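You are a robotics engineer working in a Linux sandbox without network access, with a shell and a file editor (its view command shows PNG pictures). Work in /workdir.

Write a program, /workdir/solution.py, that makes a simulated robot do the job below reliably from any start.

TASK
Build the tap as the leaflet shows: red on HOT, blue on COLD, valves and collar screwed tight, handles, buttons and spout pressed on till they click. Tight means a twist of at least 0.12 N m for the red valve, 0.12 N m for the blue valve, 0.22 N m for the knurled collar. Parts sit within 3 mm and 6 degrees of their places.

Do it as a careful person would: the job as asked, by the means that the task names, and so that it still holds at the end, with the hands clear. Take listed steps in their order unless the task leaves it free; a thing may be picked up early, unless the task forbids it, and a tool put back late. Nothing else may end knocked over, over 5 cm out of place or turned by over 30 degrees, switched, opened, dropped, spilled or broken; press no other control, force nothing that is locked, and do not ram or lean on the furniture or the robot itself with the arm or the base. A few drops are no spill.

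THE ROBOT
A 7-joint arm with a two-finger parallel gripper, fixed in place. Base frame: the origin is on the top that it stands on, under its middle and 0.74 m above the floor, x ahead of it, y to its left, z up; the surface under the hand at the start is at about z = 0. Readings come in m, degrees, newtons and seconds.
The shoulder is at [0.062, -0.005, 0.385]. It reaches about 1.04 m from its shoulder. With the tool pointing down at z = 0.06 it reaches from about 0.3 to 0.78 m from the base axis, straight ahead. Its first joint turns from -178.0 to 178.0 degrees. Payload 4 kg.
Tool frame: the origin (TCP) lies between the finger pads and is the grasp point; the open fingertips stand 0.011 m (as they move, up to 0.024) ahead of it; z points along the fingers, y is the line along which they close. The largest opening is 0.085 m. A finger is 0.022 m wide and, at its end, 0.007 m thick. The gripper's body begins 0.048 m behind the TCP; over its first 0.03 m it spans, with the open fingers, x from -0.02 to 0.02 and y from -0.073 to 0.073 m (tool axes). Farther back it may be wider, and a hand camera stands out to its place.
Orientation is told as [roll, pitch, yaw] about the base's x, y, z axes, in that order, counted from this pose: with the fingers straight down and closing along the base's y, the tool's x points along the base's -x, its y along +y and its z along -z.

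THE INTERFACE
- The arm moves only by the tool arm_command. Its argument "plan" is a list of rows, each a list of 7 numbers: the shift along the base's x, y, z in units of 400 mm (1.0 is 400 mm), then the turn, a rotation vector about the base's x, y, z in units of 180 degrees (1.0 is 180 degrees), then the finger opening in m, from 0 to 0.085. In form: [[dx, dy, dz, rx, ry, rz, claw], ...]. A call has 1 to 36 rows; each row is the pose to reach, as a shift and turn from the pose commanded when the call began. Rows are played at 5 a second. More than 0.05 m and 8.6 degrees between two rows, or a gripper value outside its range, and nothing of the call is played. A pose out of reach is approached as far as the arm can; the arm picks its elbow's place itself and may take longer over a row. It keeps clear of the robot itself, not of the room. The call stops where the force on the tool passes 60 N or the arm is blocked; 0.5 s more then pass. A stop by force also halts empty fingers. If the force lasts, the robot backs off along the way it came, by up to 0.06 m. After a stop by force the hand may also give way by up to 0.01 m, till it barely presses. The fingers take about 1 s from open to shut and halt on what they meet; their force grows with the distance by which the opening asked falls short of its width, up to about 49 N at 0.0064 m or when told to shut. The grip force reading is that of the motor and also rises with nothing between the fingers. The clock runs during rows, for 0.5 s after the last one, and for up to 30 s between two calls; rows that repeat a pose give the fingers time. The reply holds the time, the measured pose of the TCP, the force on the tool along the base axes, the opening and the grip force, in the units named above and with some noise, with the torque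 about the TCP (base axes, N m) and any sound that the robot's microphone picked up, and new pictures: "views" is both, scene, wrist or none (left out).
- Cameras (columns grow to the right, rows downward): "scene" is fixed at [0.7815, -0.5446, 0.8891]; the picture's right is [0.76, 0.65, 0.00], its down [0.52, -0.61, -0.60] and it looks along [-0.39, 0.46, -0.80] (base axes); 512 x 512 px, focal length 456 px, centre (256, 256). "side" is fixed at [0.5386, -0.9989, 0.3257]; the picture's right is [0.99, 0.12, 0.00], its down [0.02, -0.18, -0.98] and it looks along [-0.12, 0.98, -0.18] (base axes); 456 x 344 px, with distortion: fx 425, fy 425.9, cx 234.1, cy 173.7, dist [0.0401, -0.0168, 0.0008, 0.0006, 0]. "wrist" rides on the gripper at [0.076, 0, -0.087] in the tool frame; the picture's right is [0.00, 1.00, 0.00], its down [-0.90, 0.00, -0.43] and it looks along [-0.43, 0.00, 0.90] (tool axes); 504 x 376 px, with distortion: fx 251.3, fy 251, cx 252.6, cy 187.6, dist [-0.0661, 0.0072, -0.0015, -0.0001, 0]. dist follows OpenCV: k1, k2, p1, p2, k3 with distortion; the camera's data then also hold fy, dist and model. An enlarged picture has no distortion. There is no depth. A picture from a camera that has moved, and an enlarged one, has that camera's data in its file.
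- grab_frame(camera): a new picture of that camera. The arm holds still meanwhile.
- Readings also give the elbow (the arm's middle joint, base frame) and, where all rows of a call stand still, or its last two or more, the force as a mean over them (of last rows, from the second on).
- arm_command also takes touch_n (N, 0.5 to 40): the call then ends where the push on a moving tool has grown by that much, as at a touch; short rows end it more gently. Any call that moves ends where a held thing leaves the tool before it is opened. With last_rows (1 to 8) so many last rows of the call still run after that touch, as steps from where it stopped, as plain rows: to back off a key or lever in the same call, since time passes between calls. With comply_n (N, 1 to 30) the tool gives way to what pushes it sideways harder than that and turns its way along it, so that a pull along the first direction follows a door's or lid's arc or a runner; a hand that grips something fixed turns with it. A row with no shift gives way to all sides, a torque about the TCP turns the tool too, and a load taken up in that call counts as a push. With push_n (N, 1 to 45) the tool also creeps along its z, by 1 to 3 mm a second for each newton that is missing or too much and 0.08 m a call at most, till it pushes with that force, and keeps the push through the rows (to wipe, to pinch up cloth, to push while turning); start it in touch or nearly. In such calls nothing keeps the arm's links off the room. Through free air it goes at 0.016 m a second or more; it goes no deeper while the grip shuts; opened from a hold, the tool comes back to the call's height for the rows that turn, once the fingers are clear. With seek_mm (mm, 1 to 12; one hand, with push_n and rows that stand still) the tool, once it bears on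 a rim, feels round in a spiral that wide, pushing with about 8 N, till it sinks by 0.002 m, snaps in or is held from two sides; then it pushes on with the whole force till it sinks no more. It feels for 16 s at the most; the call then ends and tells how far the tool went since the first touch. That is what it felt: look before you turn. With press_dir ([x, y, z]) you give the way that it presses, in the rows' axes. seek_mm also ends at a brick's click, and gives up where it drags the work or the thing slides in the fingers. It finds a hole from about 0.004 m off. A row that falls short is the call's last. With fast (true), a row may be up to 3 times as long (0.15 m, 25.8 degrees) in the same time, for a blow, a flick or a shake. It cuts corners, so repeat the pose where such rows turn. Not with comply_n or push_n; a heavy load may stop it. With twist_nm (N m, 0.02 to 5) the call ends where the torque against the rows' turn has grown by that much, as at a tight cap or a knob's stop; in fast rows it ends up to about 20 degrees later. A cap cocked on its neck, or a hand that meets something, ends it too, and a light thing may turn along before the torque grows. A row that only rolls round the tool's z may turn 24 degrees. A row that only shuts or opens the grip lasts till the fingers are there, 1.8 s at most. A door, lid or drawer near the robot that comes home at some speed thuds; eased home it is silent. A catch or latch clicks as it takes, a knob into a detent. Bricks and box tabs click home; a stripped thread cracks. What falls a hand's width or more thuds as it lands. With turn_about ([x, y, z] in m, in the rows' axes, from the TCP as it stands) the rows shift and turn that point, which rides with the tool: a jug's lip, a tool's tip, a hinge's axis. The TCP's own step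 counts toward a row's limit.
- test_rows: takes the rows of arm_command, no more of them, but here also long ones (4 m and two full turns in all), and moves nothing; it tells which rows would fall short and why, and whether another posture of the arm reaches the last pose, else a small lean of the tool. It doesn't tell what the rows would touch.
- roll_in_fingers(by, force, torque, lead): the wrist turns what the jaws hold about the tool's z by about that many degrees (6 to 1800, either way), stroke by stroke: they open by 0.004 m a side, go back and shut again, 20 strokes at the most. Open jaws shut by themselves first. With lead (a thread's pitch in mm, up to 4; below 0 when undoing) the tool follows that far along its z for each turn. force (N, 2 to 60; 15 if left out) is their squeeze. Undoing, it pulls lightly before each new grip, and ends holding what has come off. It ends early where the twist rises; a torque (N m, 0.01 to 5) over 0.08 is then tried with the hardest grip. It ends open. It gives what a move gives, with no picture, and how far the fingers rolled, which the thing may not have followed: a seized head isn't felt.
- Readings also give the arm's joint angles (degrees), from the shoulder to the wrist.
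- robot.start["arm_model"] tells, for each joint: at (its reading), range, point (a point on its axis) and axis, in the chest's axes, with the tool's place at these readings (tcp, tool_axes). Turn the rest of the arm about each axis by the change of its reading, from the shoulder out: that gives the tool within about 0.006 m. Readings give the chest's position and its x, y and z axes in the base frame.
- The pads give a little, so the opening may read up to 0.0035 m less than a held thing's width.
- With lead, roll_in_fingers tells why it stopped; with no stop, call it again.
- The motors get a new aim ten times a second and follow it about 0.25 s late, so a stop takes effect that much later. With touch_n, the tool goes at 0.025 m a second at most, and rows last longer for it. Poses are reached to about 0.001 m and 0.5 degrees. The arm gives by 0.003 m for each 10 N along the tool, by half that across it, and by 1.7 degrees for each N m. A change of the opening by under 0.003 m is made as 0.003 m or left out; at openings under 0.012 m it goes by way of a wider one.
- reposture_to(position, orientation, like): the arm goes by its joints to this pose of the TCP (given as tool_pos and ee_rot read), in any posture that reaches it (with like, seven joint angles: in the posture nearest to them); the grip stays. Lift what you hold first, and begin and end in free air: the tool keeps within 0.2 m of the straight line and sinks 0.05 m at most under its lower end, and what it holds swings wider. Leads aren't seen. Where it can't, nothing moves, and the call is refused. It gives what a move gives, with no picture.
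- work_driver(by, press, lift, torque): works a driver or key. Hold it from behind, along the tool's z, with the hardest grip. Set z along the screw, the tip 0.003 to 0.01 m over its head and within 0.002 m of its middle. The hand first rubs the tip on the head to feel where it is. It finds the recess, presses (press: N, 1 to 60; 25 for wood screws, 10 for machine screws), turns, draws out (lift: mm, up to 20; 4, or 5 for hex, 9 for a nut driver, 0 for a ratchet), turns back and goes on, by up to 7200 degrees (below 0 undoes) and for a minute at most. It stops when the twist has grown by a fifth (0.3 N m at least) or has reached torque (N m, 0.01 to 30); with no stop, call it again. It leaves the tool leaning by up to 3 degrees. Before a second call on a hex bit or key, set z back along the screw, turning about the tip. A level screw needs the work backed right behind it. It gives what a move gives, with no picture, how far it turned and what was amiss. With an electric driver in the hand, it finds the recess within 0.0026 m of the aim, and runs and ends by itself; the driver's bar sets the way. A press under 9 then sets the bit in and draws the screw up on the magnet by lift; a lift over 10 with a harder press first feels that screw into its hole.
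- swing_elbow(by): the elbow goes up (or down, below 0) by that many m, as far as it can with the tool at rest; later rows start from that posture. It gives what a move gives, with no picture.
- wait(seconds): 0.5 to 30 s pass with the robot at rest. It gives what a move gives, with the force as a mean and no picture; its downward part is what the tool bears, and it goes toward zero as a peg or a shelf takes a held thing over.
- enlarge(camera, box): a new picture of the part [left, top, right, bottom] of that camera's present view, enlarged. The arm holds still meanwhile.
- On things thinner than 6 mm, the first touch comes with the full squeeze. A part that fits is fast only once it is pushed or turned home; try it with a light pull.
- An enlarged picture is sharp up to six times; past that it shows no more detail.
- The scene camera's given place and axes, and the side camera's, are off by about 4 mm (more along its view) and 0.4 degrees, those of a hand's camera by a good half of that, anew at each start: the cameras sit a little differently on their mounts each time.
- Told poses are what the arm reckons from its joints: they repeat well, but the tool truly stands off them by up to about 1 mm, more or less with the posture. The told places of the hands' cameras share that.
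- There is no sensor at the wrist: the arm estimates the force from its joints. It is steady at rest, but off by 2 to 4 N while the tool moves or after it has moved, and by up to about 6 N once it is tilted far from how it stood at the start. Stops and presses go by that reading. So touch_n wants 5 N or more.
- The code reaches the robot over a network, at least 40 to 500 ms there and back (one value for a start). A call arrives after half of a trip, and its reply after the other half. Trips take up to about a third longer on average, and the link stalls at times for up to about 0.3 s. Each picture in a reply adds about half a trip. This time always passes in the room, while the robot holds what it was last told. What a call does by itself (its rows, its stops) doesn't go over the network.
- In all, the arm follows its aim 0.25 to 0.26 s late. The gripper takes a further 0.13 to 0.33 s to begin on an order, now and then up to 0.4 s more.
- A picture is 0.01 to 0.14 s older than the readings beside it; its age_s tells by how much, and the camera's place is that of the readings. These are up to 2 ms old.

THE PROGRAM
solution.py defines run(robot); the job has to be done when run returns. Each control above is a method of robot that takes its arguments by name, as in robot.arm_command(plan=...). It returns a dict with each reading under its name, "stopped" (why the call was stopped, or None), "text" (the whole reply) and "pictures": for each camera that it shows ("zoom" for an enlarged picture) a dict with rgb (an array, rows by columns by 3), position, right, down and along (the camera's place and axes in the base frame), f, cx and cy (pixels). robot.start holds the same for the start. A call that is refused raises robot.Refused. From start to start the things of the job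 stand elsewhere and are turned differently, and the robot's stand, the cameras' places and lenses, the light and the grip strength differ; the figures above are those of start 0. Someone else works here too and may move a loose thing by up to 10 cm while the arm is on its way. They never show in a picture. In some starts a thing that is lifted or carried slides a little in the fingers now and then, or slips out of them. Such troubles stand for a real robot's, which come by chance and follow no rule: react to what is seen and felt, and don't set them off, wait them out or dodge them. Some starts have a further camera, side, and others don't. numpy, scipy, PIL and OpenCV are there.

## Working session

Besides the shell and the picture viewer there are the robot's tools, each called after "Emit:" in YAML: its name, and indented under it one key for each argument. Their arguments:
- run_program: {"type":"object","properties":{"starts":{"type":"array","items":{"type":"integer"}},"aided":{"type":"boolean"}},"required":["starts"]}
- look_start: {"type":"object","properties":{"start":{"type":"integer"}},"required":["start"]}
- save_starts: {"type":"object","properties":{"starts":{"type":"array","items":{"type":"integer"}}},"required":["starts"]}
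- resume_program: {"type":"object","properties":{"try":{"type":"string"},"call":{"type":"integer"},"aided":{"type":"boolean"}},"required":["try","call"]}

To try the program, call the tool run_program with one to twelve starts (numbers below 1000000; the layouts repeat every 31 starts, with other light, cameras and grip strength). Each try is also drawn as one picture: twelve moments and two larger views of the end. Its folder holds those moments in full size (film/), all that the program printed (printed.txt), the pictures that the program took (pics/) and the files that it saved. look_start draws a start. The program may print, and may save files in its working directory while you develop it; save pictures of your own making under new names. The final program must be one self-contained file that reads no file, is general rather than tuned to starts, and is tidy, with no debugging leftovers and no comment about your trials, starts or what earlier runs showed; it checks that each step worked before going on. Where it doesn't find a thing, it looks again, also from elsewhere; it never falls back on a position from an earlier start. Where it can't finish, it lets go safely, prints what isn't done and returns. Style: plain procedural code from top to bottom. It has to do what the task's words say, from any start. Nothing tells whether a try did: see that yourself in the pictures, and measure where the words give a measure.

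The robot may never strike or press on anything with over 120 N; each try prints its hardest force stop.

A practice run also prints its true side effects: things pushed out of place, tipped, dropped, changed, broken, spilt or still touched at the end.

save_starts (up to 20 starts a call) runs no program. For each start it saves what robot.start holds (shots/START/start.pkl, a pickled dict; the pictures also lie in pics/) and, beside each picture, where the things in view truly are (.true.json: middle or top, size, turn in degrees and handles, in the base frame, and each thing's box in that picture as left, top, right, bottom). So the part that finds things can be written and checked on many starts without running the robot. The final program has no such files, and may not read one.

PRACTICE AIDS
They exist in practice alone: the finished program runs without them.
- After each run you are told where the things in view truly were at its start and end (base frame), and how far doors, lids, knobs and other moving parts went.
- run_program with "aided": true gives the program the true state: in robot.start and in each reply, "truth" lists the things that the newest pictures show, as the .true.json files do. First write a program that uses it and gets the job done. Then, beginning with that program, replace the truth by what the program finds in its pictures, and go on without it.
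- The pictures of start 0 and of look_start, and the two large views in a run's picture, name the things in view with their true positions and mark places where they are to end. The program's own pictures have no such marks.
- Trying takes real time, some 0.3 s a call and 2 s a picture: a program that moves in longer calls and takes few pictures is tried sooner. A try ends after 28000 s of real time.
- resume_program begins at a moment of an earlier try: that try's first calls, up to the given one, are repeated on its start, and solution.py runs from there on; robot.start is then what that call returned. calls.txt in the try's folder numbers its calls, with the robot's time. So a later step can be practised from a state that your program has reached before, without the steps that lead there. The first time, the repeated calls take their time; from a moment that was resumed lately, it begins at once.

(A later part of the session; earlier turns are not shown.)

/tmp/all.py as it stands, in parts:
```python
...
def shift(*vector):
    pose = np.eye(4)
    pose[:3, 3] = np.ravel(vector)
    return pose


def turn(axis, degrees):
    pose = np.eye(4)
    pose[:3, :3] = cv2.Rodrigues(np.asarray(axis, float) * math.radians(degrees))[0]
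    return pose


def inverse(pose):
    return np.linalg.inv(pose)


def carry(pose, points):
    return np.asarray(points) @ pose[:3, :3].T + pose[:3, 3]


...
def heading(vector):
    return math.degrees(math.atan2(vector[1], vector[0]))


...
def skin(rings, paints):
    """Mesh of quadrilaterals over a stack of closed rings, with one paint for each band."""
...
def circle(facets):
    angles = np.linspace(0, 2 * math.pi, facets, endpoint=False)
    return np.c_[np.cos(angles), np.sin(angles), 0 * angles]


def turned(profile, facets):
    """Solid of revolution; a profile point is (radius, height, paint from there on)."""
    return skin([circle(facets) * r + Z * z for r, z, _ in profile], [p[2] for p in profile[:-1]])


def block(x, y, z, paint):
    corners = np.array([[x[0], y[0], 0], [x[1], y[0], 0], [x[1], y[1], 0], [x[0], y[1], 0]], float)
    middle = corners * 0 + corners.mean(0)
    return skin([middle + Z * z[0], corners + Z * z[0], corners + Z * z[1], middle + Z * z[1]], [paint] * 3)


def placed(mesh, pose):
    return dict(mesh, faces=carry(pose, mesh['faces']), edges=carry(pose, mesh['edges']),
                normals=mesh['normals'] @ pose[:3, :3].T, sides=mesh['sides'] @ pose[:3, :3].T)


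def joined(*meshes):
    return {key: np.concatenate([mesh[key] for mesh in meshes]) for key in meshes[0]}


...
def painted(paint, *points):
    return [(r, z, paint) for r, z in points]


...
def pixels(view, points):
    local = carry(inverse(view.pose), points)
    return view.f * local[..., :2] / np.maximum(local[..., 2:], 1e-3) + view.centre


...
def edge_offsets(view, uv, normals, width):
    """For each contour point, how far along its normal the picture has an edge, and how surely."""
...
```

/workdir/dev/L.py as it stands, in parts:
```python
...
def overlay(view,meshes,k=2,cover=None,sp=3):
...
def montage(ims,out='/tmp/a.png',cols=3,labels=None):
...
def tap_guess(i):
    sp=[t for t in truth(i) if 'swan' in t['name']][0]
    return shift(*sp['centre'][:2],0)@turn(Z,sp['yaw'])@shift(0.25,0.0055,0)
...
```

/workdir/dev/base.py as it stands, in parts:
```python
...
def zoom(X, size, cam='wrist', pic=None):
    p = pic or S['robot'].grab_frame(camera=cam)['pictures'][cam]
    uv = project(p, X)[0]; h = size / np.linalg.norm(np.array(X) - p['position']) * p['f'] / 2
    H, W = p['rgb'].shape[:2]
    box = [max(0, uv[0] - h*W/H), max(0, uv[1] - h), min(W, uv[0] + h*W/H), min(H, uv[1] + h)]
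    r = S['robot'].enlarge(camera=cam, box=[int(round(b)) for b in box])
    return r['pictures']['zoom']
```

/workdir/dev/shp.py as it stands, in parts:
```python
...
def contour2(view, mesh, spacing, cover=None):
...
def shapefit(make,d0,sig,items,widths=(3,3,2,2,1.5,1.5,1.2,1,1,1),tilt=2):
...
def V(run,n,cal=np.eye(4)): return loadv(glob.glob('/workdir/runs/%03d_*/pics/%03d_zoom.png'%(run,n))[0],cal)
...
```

View /tmp/a.png

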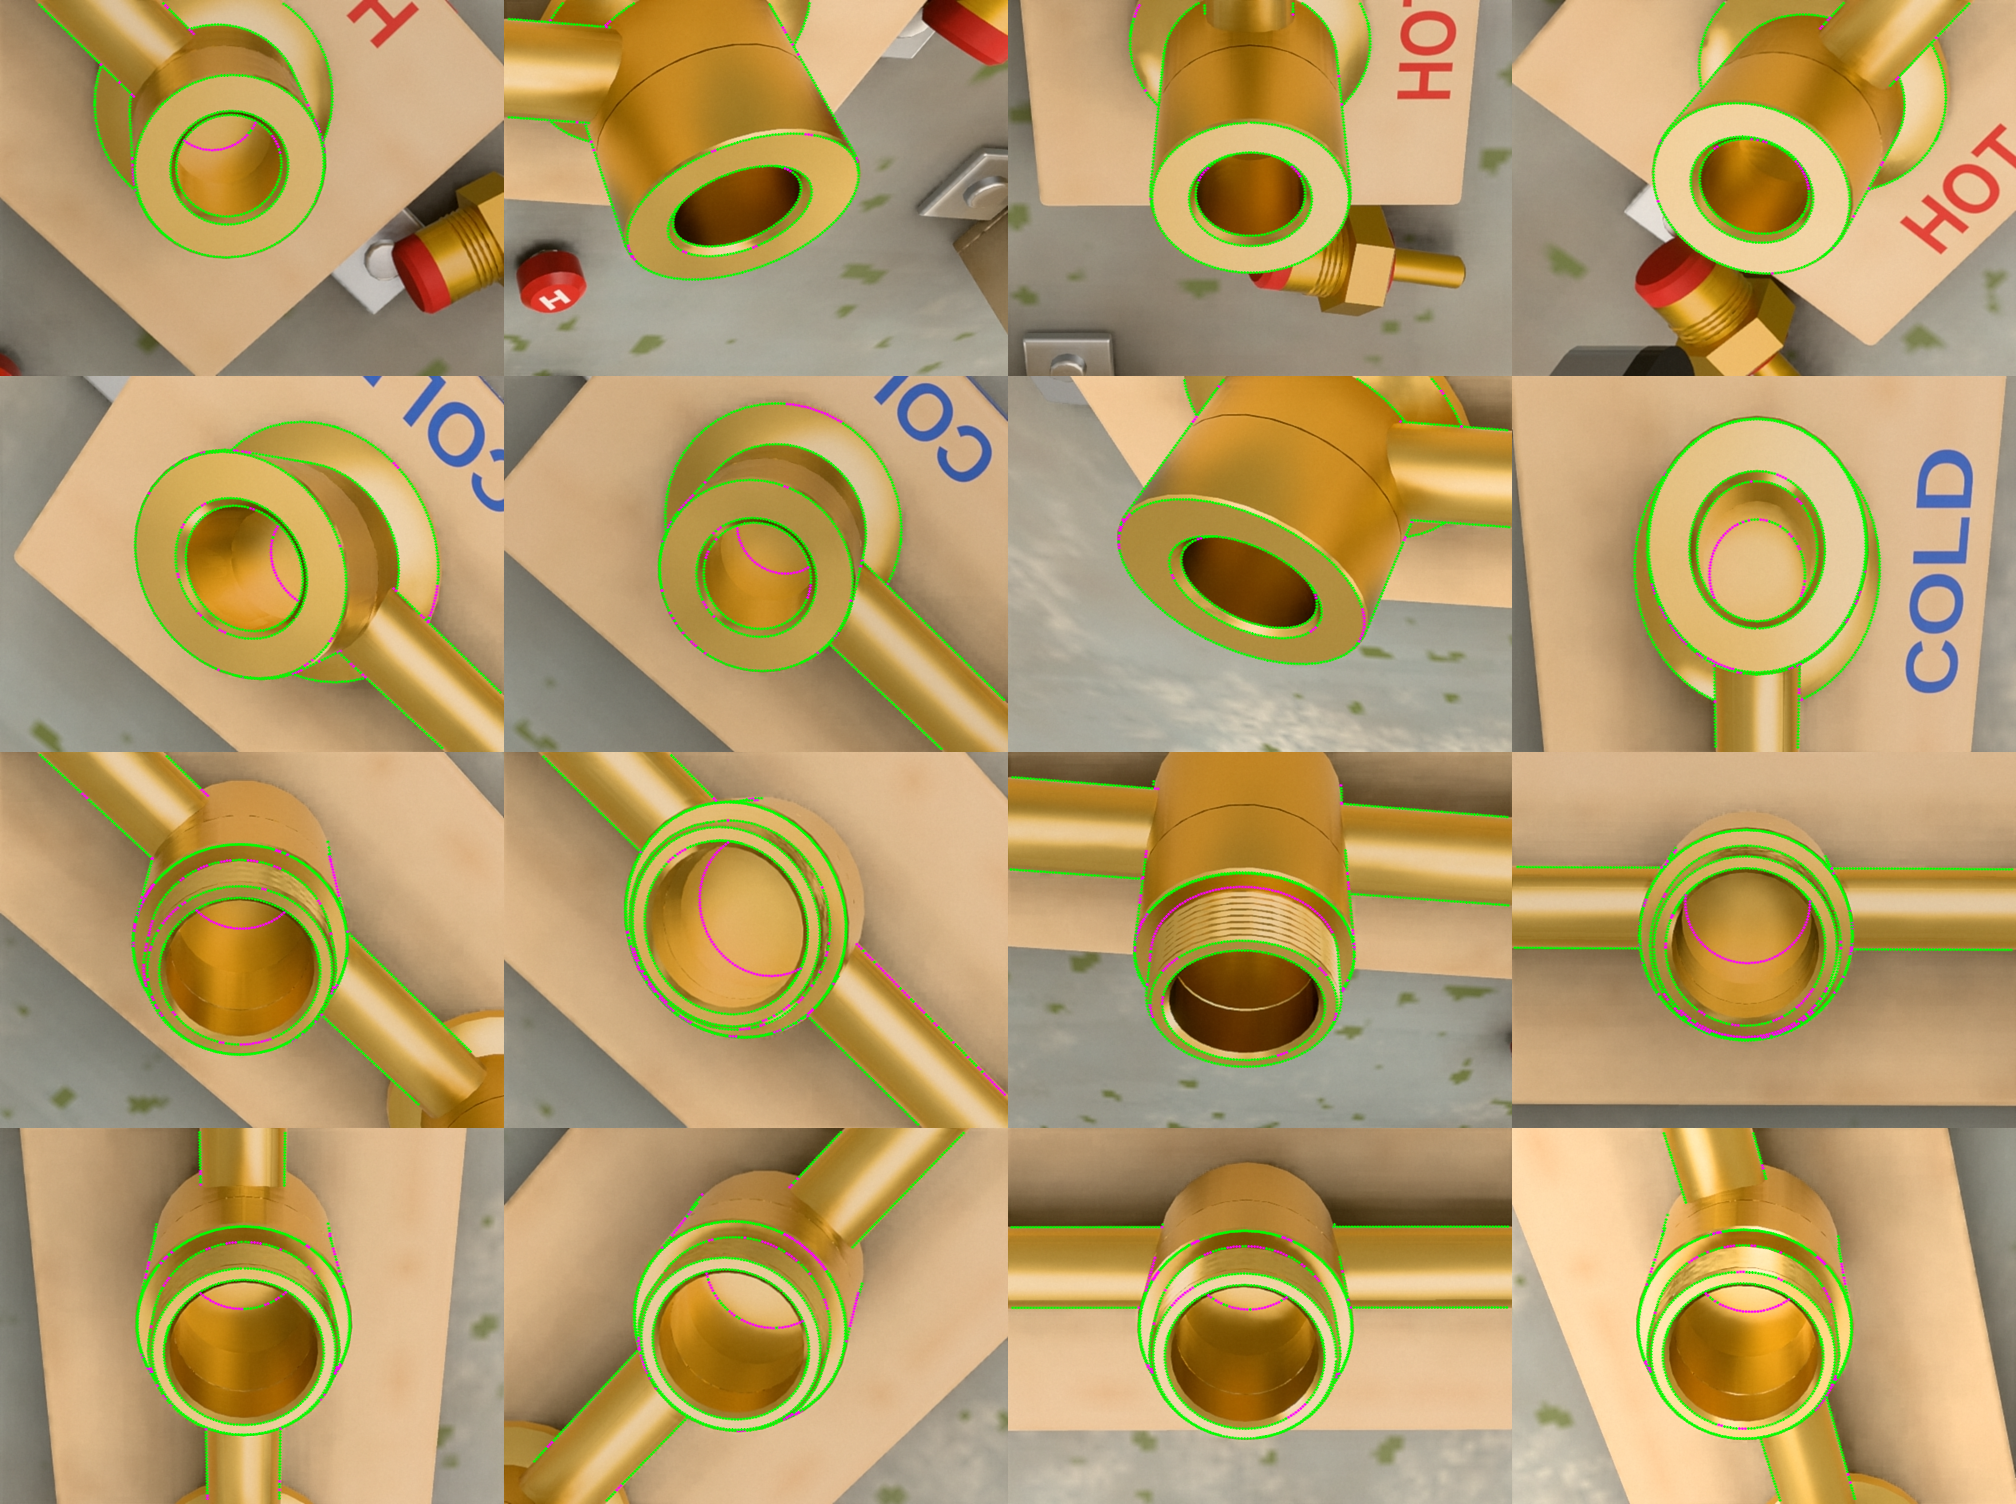

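```bash
cd /workdir; python -c "
import sys; sys.path.insert(0,'dev')
from L import *
fs=[f for f in sorted(glob.glob('runs/011_*/pics/*.png')) if int(f.split('/')[-1][:3])>=243]+[f for f in sorted(glob.glob('runs/013_*/pics/*.png')) if int(f.split('/')[-1][:3])>=293]+sorted(glob.glob('runs/004_*/pics/0[4-7]*zoom.png'))
ims=[cv2.resize(np.array(Image.open(f).convert('RGB')),(336,250)) for f in fs]
montage(ims,cols=6,labels=[f[5:8]+'/'+f.split('/')[-1][:-4] for f in fs])
"; grep -n -i "swan" runs/011_*/printed.txt | cut -c1-600 | head; grep -n -i "swan" runs/013_*/printed.txt | cut -c1-400 | head
```

```text
4:   truth: [('valve shroud', [0.7, 0.107, 0.01], 97.0, 0), ('valve shroud', [0.389, -0.021, 0.08], -171.0, 0), ('white spout liner', [0.453, 0.043, 0.075], -61.0, 0), ('red cross handle', [0.389, -0.021, 0.104], -135.0, 0), ('red index button', [0.389, -0.021, 0.118], -55.0, 0), ('blue valve', [0.526, -0.017, 0.012], -66.0, 90), ('blue cross handle', [0.797, 0.028, 0.011], 121.0, 0), ('blue index button', [0.567, -0.088, 0.008], -7.0, 0), ('knurled collar', [0.453, 0.043, 0.084], 39.0, 0), ('swan neck spout', [0.278, -0.137, 0.081], 45.0, 3), ('leaflet', [0.317, 0.24, 0.133], 45.0, 0)]
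8:   truth: [('valve shroud', [0.7, 0.107, 0.01], 97.0, 0), ('valve shroud', [0.389, -0.021, 0.08], -171.0, 0), ('white spout liner', [0.453, 0.043, 0.076], -61.0, 0), ('red cross handle', [0.389, -0.021, 0.104], -135.0, 0), ('red index button', [0.389, -0.021, 0.118], -55.0, 0), ('blue valve', [0.526, -0.017, 0.012], -66.0, 90), ('blue cross handle', [0.797, 0.028, 0.011], 121.0, 0), ('blue index button', [0.567, -0.088, 0.008], -7.0, 0), ('knurled collar', [0.453, 0.043, 0.083], 40.0, 0), ('swan neck spout', [0.278, -0.137, 0.081], 45.0, 3), ('leaflet', [0.317, 0.24, 0.133], 45.0, 0)]
13:   truth: [('valve shroud', [0.7, 0.107, 0.01], 97.0, 0), ('valve shroud', [0.389, -0.021, 0.08], -171.0, 0), ('white spout liner', [0.453, 0.043, 0.076], -61.0, 0), ('red cross handle', [0.389, -0.021, 0.104], -135.0, 0), ('red index button', [0.389, -0.021, 0.118], -55.0, 0), ('blue valve', [0.526, -0.017, 0.012], -66.0, 90), ('blue cross handle', [0.797, 0.028, 0.011], 121.0, 0), ('blue index button', [0.567, -0.088, 0.008], -7.0, 0), ('knurled collar', [0.453, 0.043, 0.083], 40.0, 0), ('swan neck spout', [0.278, -0.137, 0.081], 45.0, 3), ('leaflet', [0.317, 0.24, 0.133], 45.0, 0)]
16:   truth: [('valve shroud', [0.7, 0.107, 0.01], 97.0, 0), ('valve shroud', [0.389, -0.021, 0.08], -171.0, 0), ('white spout liner', [0.453, 0.043, 0.076], -61.0, 0), ('red cross handle', [0.389, -0.021, 0.104], -135.0, 0), ('red index button', [0.389, -0.021, 0.118], -55.0, 0), ('blue valve', [0.526, -0.017, 0.012], -66.0, 90), ('blue cross handle', [0.797, 0.028, 0.011], 121.0, 0), ('blue index button', [0.567, -0.088, 0.008], -7.0, 0), ('knurled collar', [0.453, 0.043, 0.083], 40.0, 0), ('swan neck spout', [0.278, -0.137, 0.081], 45.0, 3), ('leaflet', [0.317, 0.24, 0.133], 45.0, 0)]
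46:{'stopped': None, 'text': 'would fall short: row 1 (row 1: joint 4 at its end (1 is at the shoulder); short by 0.046 m and 0.0 degrees; no clear posture reaches the last pose from here; it does with the tool turned by [-11.0, 11.0, 0.0] degrees about the base axes)', 'would fall short': 'row 1 (row 1: joint 4 at its end (1 is at the shoulder); short by 0.046 m and 0.0 degrees; no clear posture 
47:{'stopped': None, 'text': 'every row is in reach', 'every row is in reach': '', 'truth': [{'name': 'valve shroud', 'centre': [0.7, 0.107, 0.01], 'size': [0.037, 0.037, 0.02], 'yaw': 97.0, 'tilt': 0, 'foot_top_z': [0.0, 0.02]}, {'name': 'valve shroud', 'centre': [0.389, -0.021, 0.08], 'size': [0.037, 0.037, 0.02], 'yaw': -171.0, 'tilt': 0, 'foot_top_z': [0.07, 0.09]}, {'name': 'white spout liner
57:   truth: [('valve shroud', [0.7, 0.107, 0.01], 97.0, 0), ('valve shroud', [0.389, -0.021, 0.08], -171.0, 0), ('white spout liner', [0.453, 0.043, 0.076], -61.0, 0), ('red cross handle', [0.389, -0.021, 0.104], -135.0, 0), ('red index button', [0.389, -0.021, 0.118], -55.0, 0), ('blue valve', [0.526, -0.017, 0.012], -66.0, 90), ('blue cross handle', [0.797, 0.028, 0.011], 121.0, 0), ('blue inde
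60:   truth: [('valve shroud', [0.7, 0.107, 0.01], 97.0, 0), ('valve shroud', [0.389, -0.021, 0.08], -171.0, 0), ('white spout liner', [0.453, 0.043, 0.076], -61.0, 0), ('red cross handle', [0.389, -0.021, 0.104], -135.0, 0), ('red index button', [0.389, -0.021, 0.118], -55.0, 0), ('blue valve', [0.526, -0.017, 0.012], -66.0, 90), ('blue cross handle', [0.797, 0.028, 0.011], 121.0, 0), ('blue inde
63:   truth: [('valve shroud', [0.7, 0.107, 0.01], 97.0, 0), ('valve shroud', [0.389, -0.021, 0.08], -171.0, 0), ('white spout liner', [0.453, 0.043, 0.076], -61.0, 0), ('red cross handle', [0.389, -0.021, 0.104], -135.0, 0), ('red index button', [0.389, -0.021, 0.118], -55.0, 0), ('blue valve', [0.526, -0.017, 0.012], -66.0, 90), ('blue cross handle', [0.797, 0.028, 0.011], 121.0, 0), ('blue inde
66:   truth: [('valve shroud', [0.7, 0.107, 0.01], 97.0, 0), ('valve shroud', [0.389, -0.021, 0.08], -171.0, 0), ('white spout liner', [0.453, 0.043, 0.076], -61.0, 0), ('red cross handle', [0.389, -0.021, 0.104], -135.0, 0), ('red index button', [0.389, -0.021, 0.118], -55.0, 0), ('blue valve', [0.526, -0.017, 0.012], -66.0, 90), ('blue cross handle', [0.797, 0.028, 0.011], 121.0, 0), ('blue inde
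77:   truth: [('valve shroud', [0.7, 0.107, 0.01], 97.0, 0), ('valve shroud', [0.389, -0.021, 0.08], -171.0, 0), ('white spout liner', [0.453, 0.043, 0.076], -61.0, 0), ('red cross handle', [0.389, -0.021, 0.104], -135.0, 0), ('red index button', [0.389, -0.021, 0.118], -55.0, 0), ('blue valve', [0.526, -0.017, 0.012], -66.0, 90), ('blue cross handle', [0.797, 0.028, 0.011], 121.0, 0), ('blue inde
78:   truth: [('valve shroud', [0.7, 0.107, 0.01], 97.0, 0), ('valve shroud', [0.389, -0.021, 0.08], -171.0, 0), ('white spout liner', [0.453, 0.043, 0.076], -61.0, 0), ('red cross handle', [0.389, -0.021, 0.104], -135.0, 0), ('red index button', [0.389, -0.021, 0.118], -55.0, 0), ('blue valve', [0.526, -0.017, 0.012], -66.0, 90), ('blue cross handle', [0.797, 0.028, 0.011], 121.0, 0), ('blue inde
82:   truth: [('valve shroud', [0.7, 0.107, 0.01], 97.0, 0), ('valve shroud', [0.389, -0.021, 0.08], -171.0, 0), ('white spout liner', [0.453, 0.043, 0.075], -61.0, 0), ('red cross handle', [0.389, -0.021, 0.104], -135.0, 0), ('red index button', [0.389, -0.021, 0.118], -55.0, 0), ('blue valve', [0.526, -0.017, 0.012], -66.0, 90), ('blue cross handle', [0.797, 0.028, 0.011], 121.0, 0), ('blue inde
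86:   truth: [('valve shroud', [0.7, 0.107, 0.01], 97.0, 0), ('valve shroud', [0.389, -0.021, 0.08], -171.0, 0), ('white spout liner', [0.453, 0.043, 0.076], -61.0, 0), ('red cross handle', [0.389, -0.021, 0.104], -135.0, 0), ('red index button', [0.389, -0.021, 0.118], -55.0, 0), ('blue valve', [0.526, -0.017, 0.012], -66.0, 90), ('blue cross handle', [0.797, 0.028, 0.011], 121.0, 0), ('blue inde
```

View /tmp/a.png

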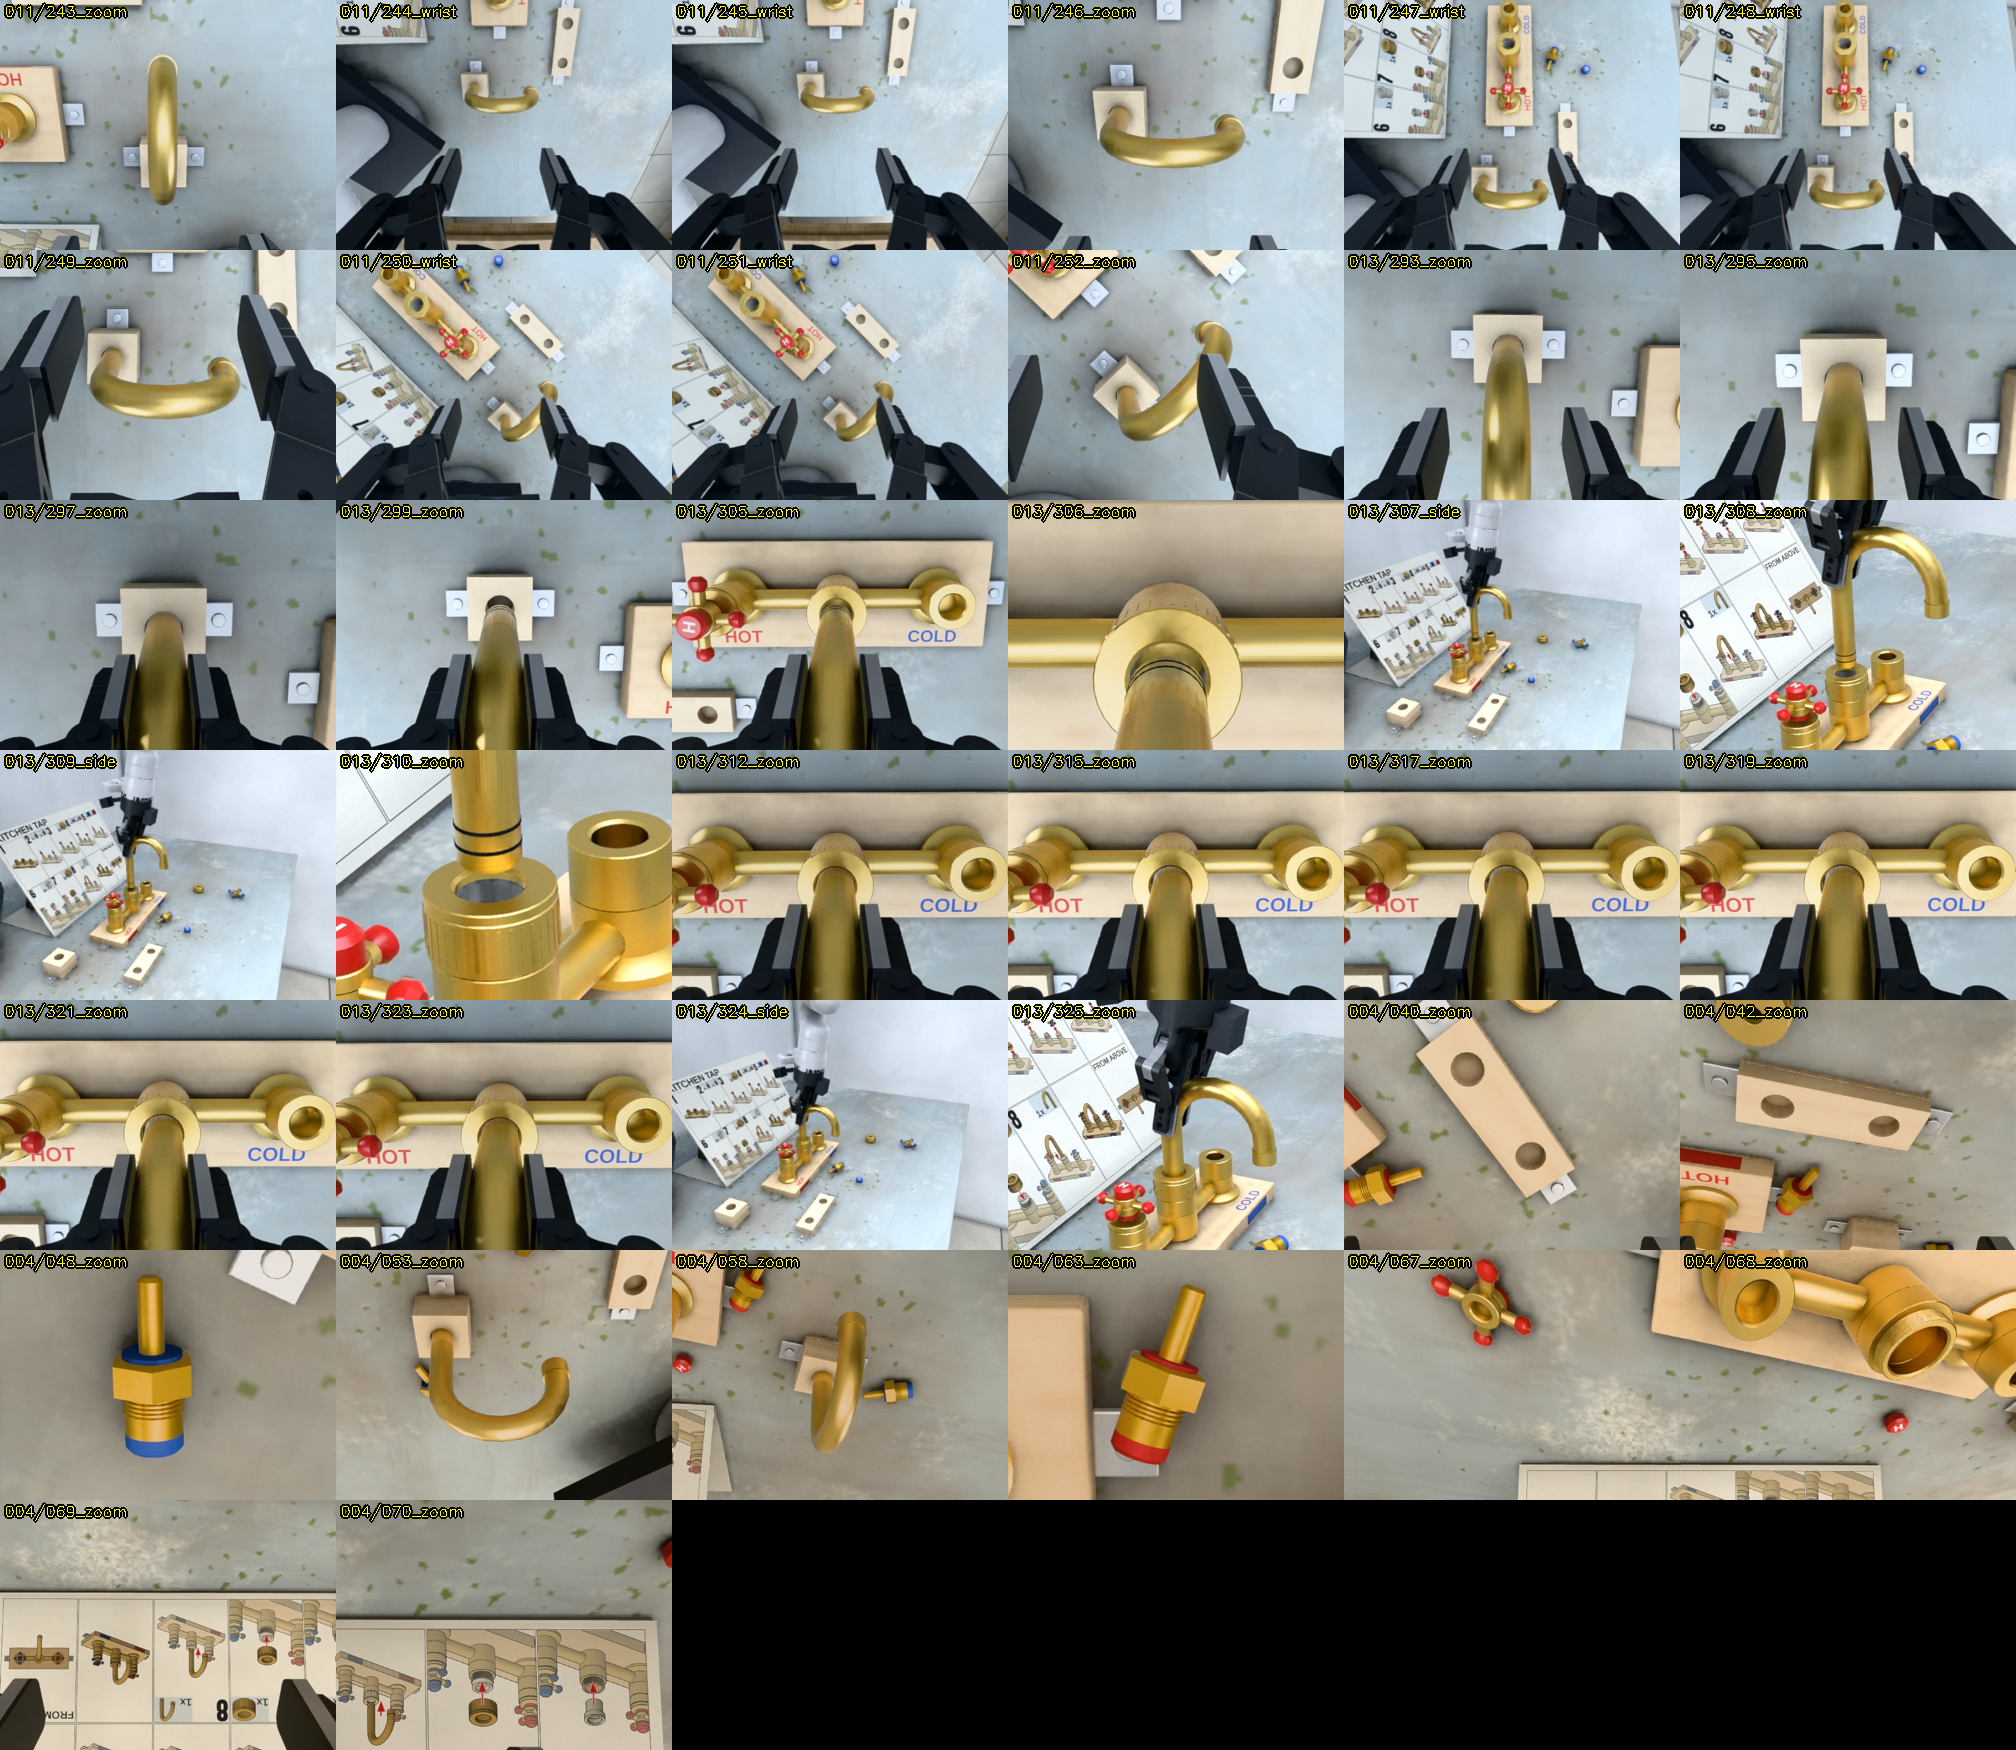

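```bash
cd /workdir/dev; cat > f4.py <<'E'
from shp import *
O=shift(0.0014,0.0013,-0.0008)
TAP=O@tap_guess(0)@shift(0.0004,-0.0023,0)
TAP2=shift(.4525,.0435,0)@turn(Z,45)
ims=[]
def show(make,d,items,T0):
    for (v,T),T0_ in zip(items,T0): ims.append(overlay(v,[placed(make(d),T)],1)); print('   ',carry(inverse(T0_),T[:3,3]),T0_[:3,:3].T@T[:3,2])
def mk(d):
    H,R,A,r,rn,Ln,Lt=d[:7]
    def line(s):
        B=R*math.radians(A); bent=np.clip(s-H,0,B)
        return (shift(0,-R*MM,min(s,H)*MM)@turn(X,math.degrees(bent/R))@shift(0,R*MM,max(s-H-bent,0)*MM))
    E=H+R*math.radians(A)
    prof=[(0,0),(r-1.5,0),(r,2)]+[(r,s) for s in np.linspace(H,E,24)]+[(r,E+Lt),(rn,E+Lt),(rn,E+Lt+Ln),(0,E+Lt+Ln)]
    rings=[carry(line(s),circle(32)*q*MM)/MM for q,s in prof]
    return skin(rings,[BRASS]*(len(rings)-1))
S=shift(-.25,.0515,.0048)@turn(X,3)
it=[(V(4,53,CAL0),TAP@S,.003),(V(4,58,CAL0),TAP@S,.003),(V(11,243),TAP2@S,.004),(V(11,246),TAP2@S,.004),(V(11,249),TAP2@S,.004),(V(13,325),TAP2@shift(0,0,.0525),.012),(V(13,308),TAP2@shift(0,0,.1),.012)]
it=[(v,fit([v],mk([96,52,180,10.5,12,12,10]),T,[.01,.01,.01,2,2,2],start=st)[0],.002) for v,T,st in it]
d,it=shapefit(mk,[96,52,180,10.5,12,12,10],[.3,.3,5,.3,.3,3,5],it,widths=(8,6,5,4,3,3,2,2,1.5,1.5,1.2,1,1),tilt=1); show(mk,d,it,[TAP]*2+[TAP2]*5)
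def mk(d):
    L,W,H,hx,hr,hd=d
    hs=[placed(turned(painted(WOOD,(hr+1,H),(hr,H),(hr,hd),(0,hd)),24),shift(s*hx*MM,0,0)) for s in (-1,1)]
    return joined(block((-L,L),(-W,W),(0,H),WOOD),*hs)
B=shift(-.169,-.126,0)
it=[(V(4,40,CAL0),TAP@B,.003),(V(4,42,CAL0),TAP@B,.003)]
d,it=shapefit(mk,[59,20,21,30,10.5,5],[3,2,3,3,2,1],it,widths=(15,10,8,6,5,4,3,3,2,2,1.5,1.5,1.2,1,1),tilt=.1); show(mk,d,it,[TAP]*2)
def mk(d):
    L,W,H=d
    return block((-L,L),(-W,W),(0,H),WOOD)
B=shift(-.25,.051,0)
it=[(V(4,53,CAL0),TAP@B,.003),(V(4,58,CAL0),TAP@B,.003),(V(11,243),TAP2@B,.004),(V(11,246),TAP2@B,.004),(V(13,299),TAP2@B,.004)]
d,it=shapefit(mk,[22,22,32],[2,2,4],it,widths=(15,10,8,6,5,4,3,3,2,2,1.5,1.5,1.2,1,1),tilt=.1); show(mk,d,it,[TAP]*2+[TAP2]*3)
montage(ims,cols=4)
E
python f4.py
```

```text
[np.float64(0.69), np.float64(0.63), np.float64(0.91), np.float64(0.79), np.float64(0.79), np.float64(0.51), np.float64(0.61)]
[ 96.   52.  180.   10.5  12.   12.   10. ]
[ 95.96  51.65 178.62  10.56  12.1   10.14  11.94]
    [-0.2625  0.0539 -0.0057] [ 0.0239 -0.0641  0.9977]
    [-0.2529  0.0578 -0.0138] [0.0014 0.009  1.    ]
    [-0.2464  0.0566 -0.0011] [-0.0069 -0.0708  0.9975]
    [-0.2546  0.0576 -0.0012] [ 0.0015 -0.075   0.9972]
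    [-0.2574  0.0565 -0.0022] [ 0.0062 -0.0763  0.9971]
    [0.0088 0.0035 0.0372] [0.0693 0.0696 0.9952]
    [0.0135 0.0081 0.0944] [ 0.0169 -0.0005  0.9999]
[np.float64(0.88), np.float64(0.51)]
[59.  20.  21.  30.  10.5  5. ]
[62.86 21.02  2.91 36.44 10.81  5.4 ]
    [-0.1726 -0.1223 -0.0003] [ 0.0284 -0.0461  0.9985]
    [-0.1711 -0.1226  0.0062] [-0.0299 -0.2506  0.9676]
[np.float64(0.76), np.float64(0.52), np.float64(0.49), np.float64(0.61), np.float64(0.66)]
[22. 22. 32.]
[25.15 25.49 31.92]
    [-0.2496  0.0509  0.0022] [-0.007  -0.0384  0.9992]
    [-0.2525  0.0524 -0.0028] [0.1045 0.005  0.9945]
    [-0.2465  0.0531  0.0006] [-0.0003 -0.0466  0.9989]
    [-0.2521  0.0541  0.0037] [ 0.1253 -0.0274  0.9917]
    [-0.2535  0.0473  0.0044] [-0.0258  0.0495  0.9984]
```

View /tmp/a.png

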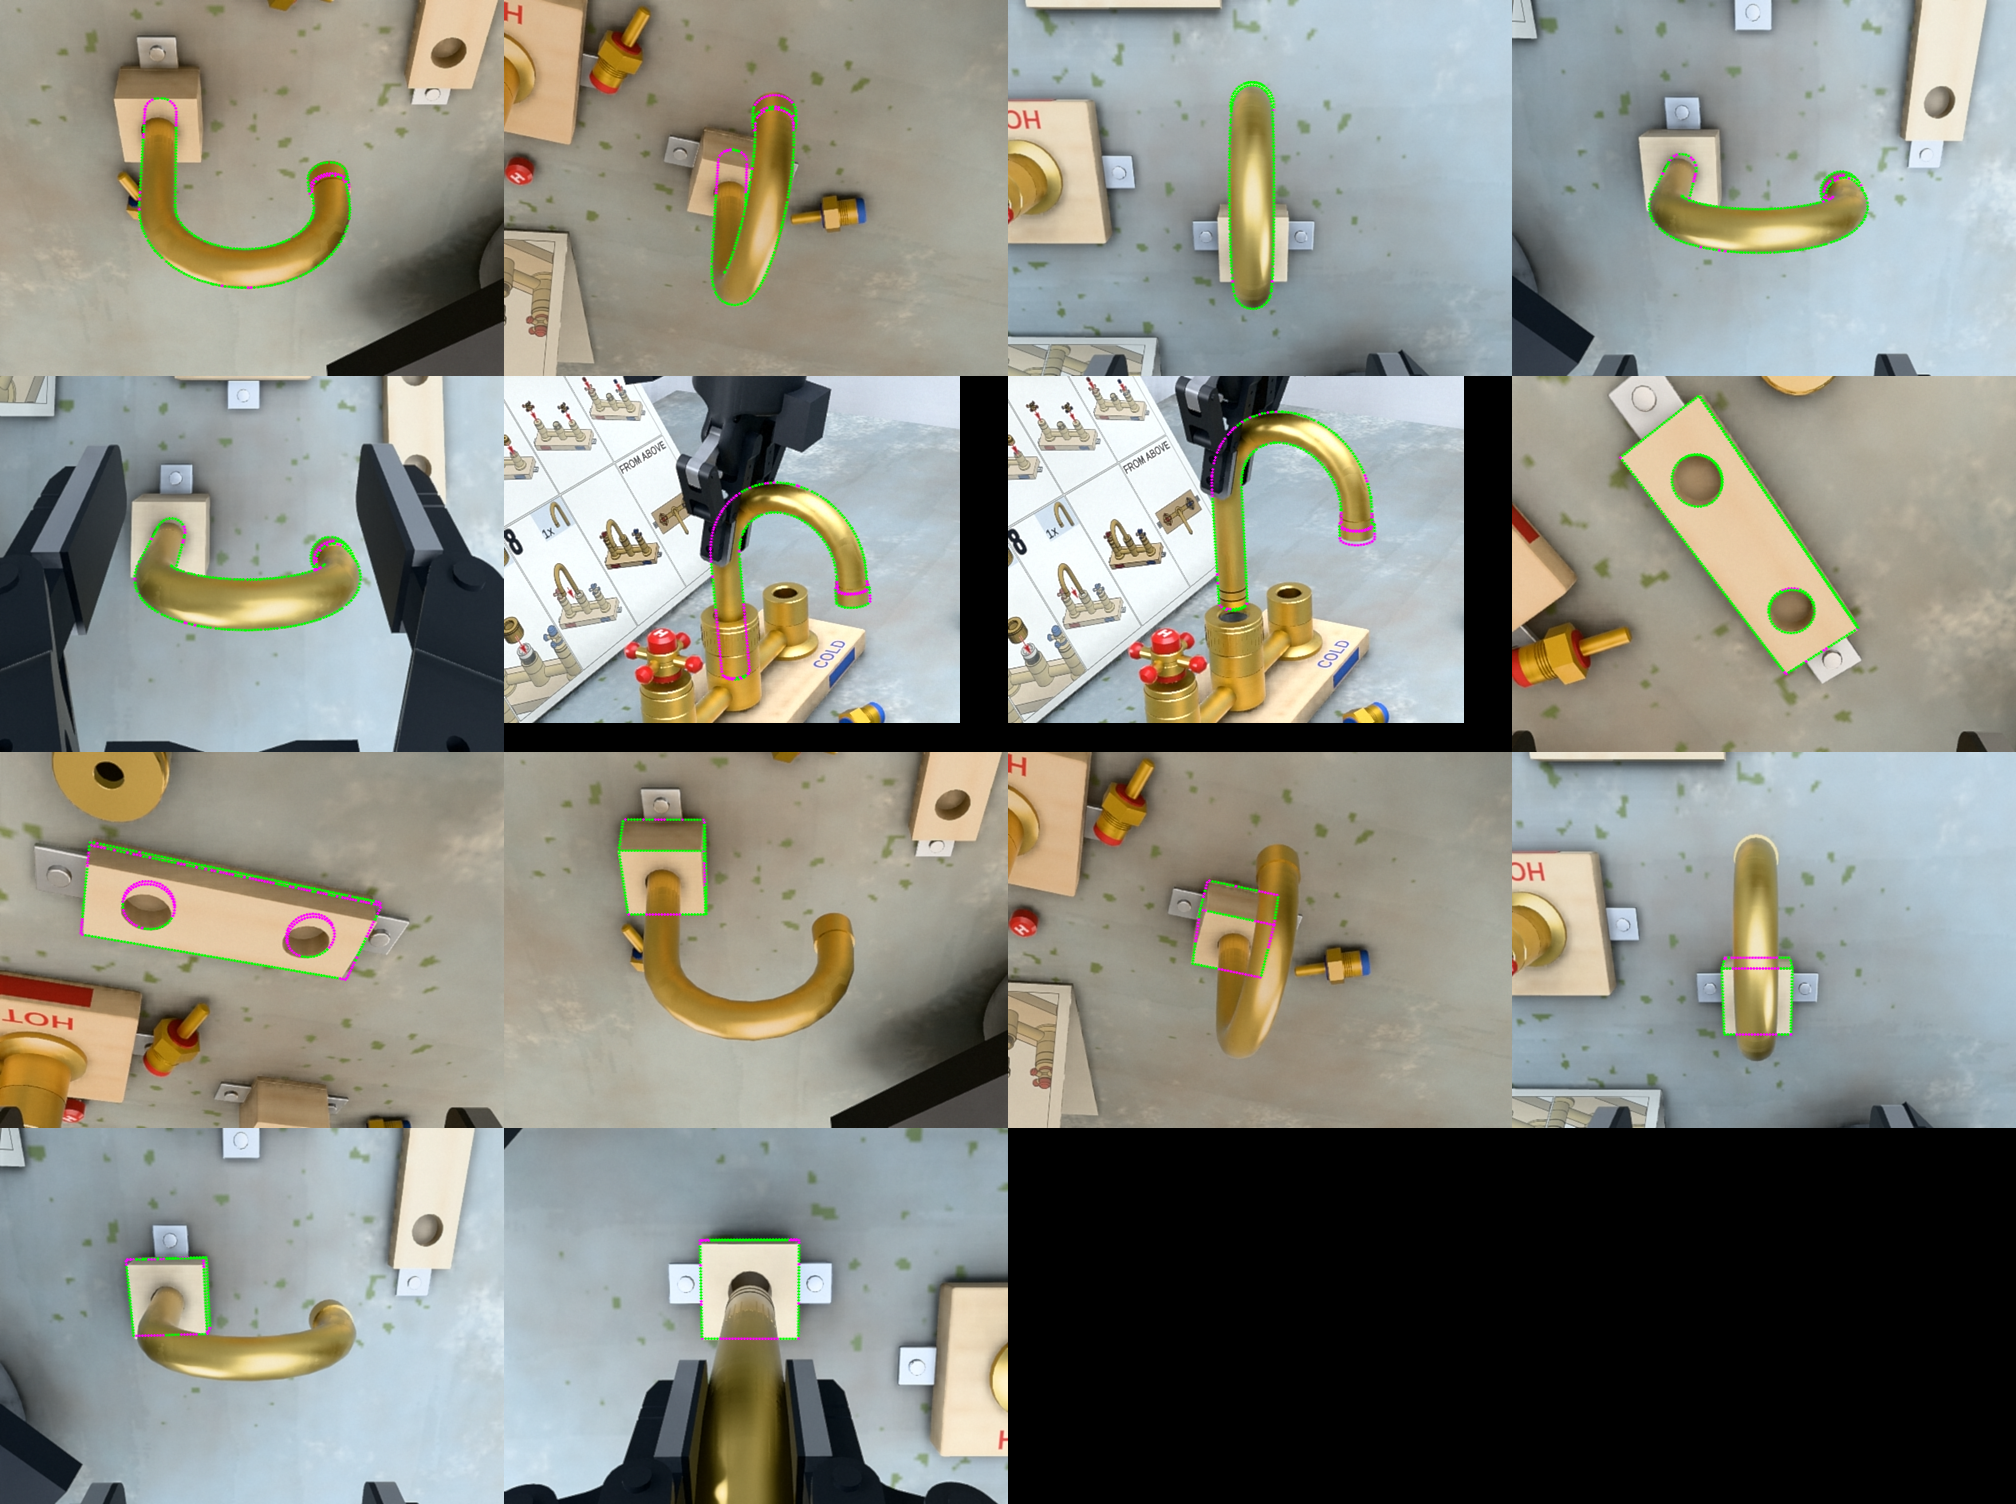

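```bash
cd /workdir/dev; cat >> shp.py <<'E'
def shapefit2(make,d0,sig,items,widths=(3,3,2,2,1.5,1.5,1.2,1,1,1)):
    """items: (views, T, play6 in mm/deg, cover)"""
    d0=np.array(d0,float); d=d0.copy(); n=len(d); sig=np.array(sig,float)*np.ones(n)
    items=[[vs,T,np.array(p,float),np.zeros(6),c] for vs,T,p,c in items]
    for w in widths:
        m=make(d); ms=[make(d+np.eye(n)[i]*0.01) for i in range(n)]
        N=n+6*len(items); A=np.zeros((N,N)); b=np.zeros(N); A[:n,:n]=np.diag(1/sig**2); b[:n]=-(d-d0)/sig**2
        qs=[]
        for j,(vs,T,p,mv,c) in enumerate(items):
          for v in vs:
            idx,fr,nr=contour2(v,placed(m,T),3,c)
            P=lambda m,T: pixels(v,carry(T,m['edges'][idx,0]*(1-fr[:,None])+m['edges'][idx,1]*fr[:,None]))
            uv=P(m,T); o,wt=edge_offsets(v,uv,nr,w); qs.append(round(float(wt.mean()),2))
            J=np.zeros((len(uv),N))
            for i in range(n): J[:,i]=((P(ms[i],T)-uv)*nr).sum(1)/0.01
            for i in range(6):
                D=shift(np.eye(3)[i]*1e-5) if i<3 else turn(np.eye(3)[i-3],0.01)
                J[:,n+6*j+i]=((P(m,T@D)-uv)*nr).sum(1)/0.01
            A+=0.2*(J.T*wt)@J/w**2; b+=0.2*(J.T*wt)@o/w**2
          s=slice(n+6*j,n+6*j+6); A[s,s]+=np.diag(1/p**2); b[s]-=mv/p**2
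        s=np.linalg.solve(A,b); d+=s[:n]
        for j,it in enumerate(items):
            x=s[n+6*j:n+6*j+6]; it[1]=it[1]@shift(x[:3]*MM)@turn(x[3:],1); it[3]=it[3]+x
    print(qs); print(d0); print(d.round(2))
    return d,items
E
cat > f4.py <<'E'
from shp import *
O=shift(0.0014,0.0013,-0.0008)
TAP=O@tap_guess(0)@shift(0.0004,-0.0023,0)
TAP2=shift(.4525,.0435,0)@turn(Z,45)
ims=[]
def show(make,d,items,T0):
    for (vs,T,_,_,c),T0_ in zip(items,T0):
        for v in vs: ims.append(overlay(v,[placed(make(d),T)],1,c))
        print('   ',carry(inverse(T0_),T[:3,3]),T0_[:3,:3].T@T[:3,2],heading(T0_[:3,:3].T@T[:3,0]))
def mk(d):
    H,R,A,r,rn,Ln,Lt=d[:7]
    def line(s):
        B=R*math.radians(A); bent=np.clip(s-H,0,B)
        return (shift(0,-R*MM,min(s,H)*MM)@turn(X,math.degrees(bent/R))@shift(0,R*MM,max(s-H-bent,0)*MM))
    E=H+R*math.radians(A)
    prof=[(0,0),(r-1.5,0),(r,2)]+[(r,s) for s in np.linspace(H,E,24)]+[(r,E+Lt),(rn,E+Lt),(rn,E+Lt+Ln),(0,E+Lt+Ln)]
    rings=[carry(line(s),circle(32)*q*MM)/MM for q,s in prof]
    return skin(rings,[BRASS]*(len(rings)-1))
S=shift(-.25,.0515,.0048)@turn(X,3)
hold=placed(block((-25,25),(-25,25),(0,32),WOOD),shift(-.25,.05,0))
W=(15,12,10,8,6,5,4,3,3,2,2,1.5,1.5,1.2,1,1)
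it=[([V(4,53,CAL0),V(4,58,CAL0)],TAP@S,[3,3,.5,1,1,2],placed(hold,TAP))]+[([V(11,n)],TAP2@S,[3,3,1,.5,.5,2],placed(hold,TAP2)) for n in (243,246,249)]
d,it=shapefit2(mk,[96,52,180,10.5,12,12,10],[2,2,5,.3,.3,3,5],it,widths=W); show(mk,d,it,[TAP]+[TAP2]*5)
def mk(d):
    L,W,H,hx,hr=d
    hs=[placed(turned(painted(WOOD,(hr+1,H+.1),(hr,H+.1),(hr,H-1)),24),shift(s*hx*MM,0,0)) for s in (-1,1)]
    return joined(block((-L,L),(-W,W),(0,H),WOOD),*hs)
B=shift(-.169,-.126,0)
it=[([V(4,40,CAL0),V(4,42,CAL0)],TAP@B,[3,3,.1,.1,.1,1],None)]
d,it=shapefit2(mk,[60,20,19,35,10.5],[3,2,3,3,2],it,widths=W); show(mk,d,it,[TAP]*2)
def mk(d):
    L,W,H=d
    return block((-L,L),(-W,W),(0,H),WOOD)
B=shift(-.25,.051,0)
it=[([V(4,53,CAL0),V(4,58,CAL0)],TAP@B,[3,3,.1,.1,.1,1],None)]+[([v],TAP2@B,[3,3,.5,.1,.1,1],None) for v in (V(11,243),V(11,246),V(13,299))]
d,it=shapefit2(mk,[25,25,32],[2,2,4],it,widths=W[2:]); show(mk,d,it,[TAP]+[TAP2]*3)
montage(ims,cols=4)
E
python f4.py
```

```text
[0.79, 0.65, 0.92, 0.83, 0.85]
[ 96.   52.  180.   10.5  12.   12.   10. ]
[ 95.45  50.1  178.85  10.3   11.9   13.18   8.  ]
    [-0.2513  0.0522  0.0045] [ 0.0115 -0.0649  0.9978] -0.008378456152184995
    [-0.2471  0.0514  0.0052] [-0.0032 -0.0515  0.9987] 0.1866657383345175
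    [-0.2515  0.0538  0.0055] [-0.0046 -0.0514  0.9987] -0.10788602755730459
    [-0.2535  0.0529  0.005 ] [-0.003  -0.0528  0.9986] -0.034170098941059455
[0.84, 0.77]
[60.  20.  19.  35.  10.5]
[59.95 20.05 15.81 34.98 10.36]
    [-0.1698 -0.1248 -0.0001] [-0.0006 -0.0007  1.    ] 0.19655492547139294
[0.71, 0.43, 0.58, 0.71, 0.76]
[25. 25. 32.]
[25.29 25.25 32.82]
    [-0.2506  0.0505 -0.    ] [-0.0001 -0.0003  1.    ] -0.12014902600892693
    [-0.2465  0.0516  0.    ] [ 0. -0.  1.] 0.09956480170744718
    [-0.2522  0.054   0.    ] [-0.     -0.0001  1.    ] 0.03342464911159405
    [-0.2543  0.0471  0.0001] [-0.     -0.0003  1.    ] -0.03285449582699542
```

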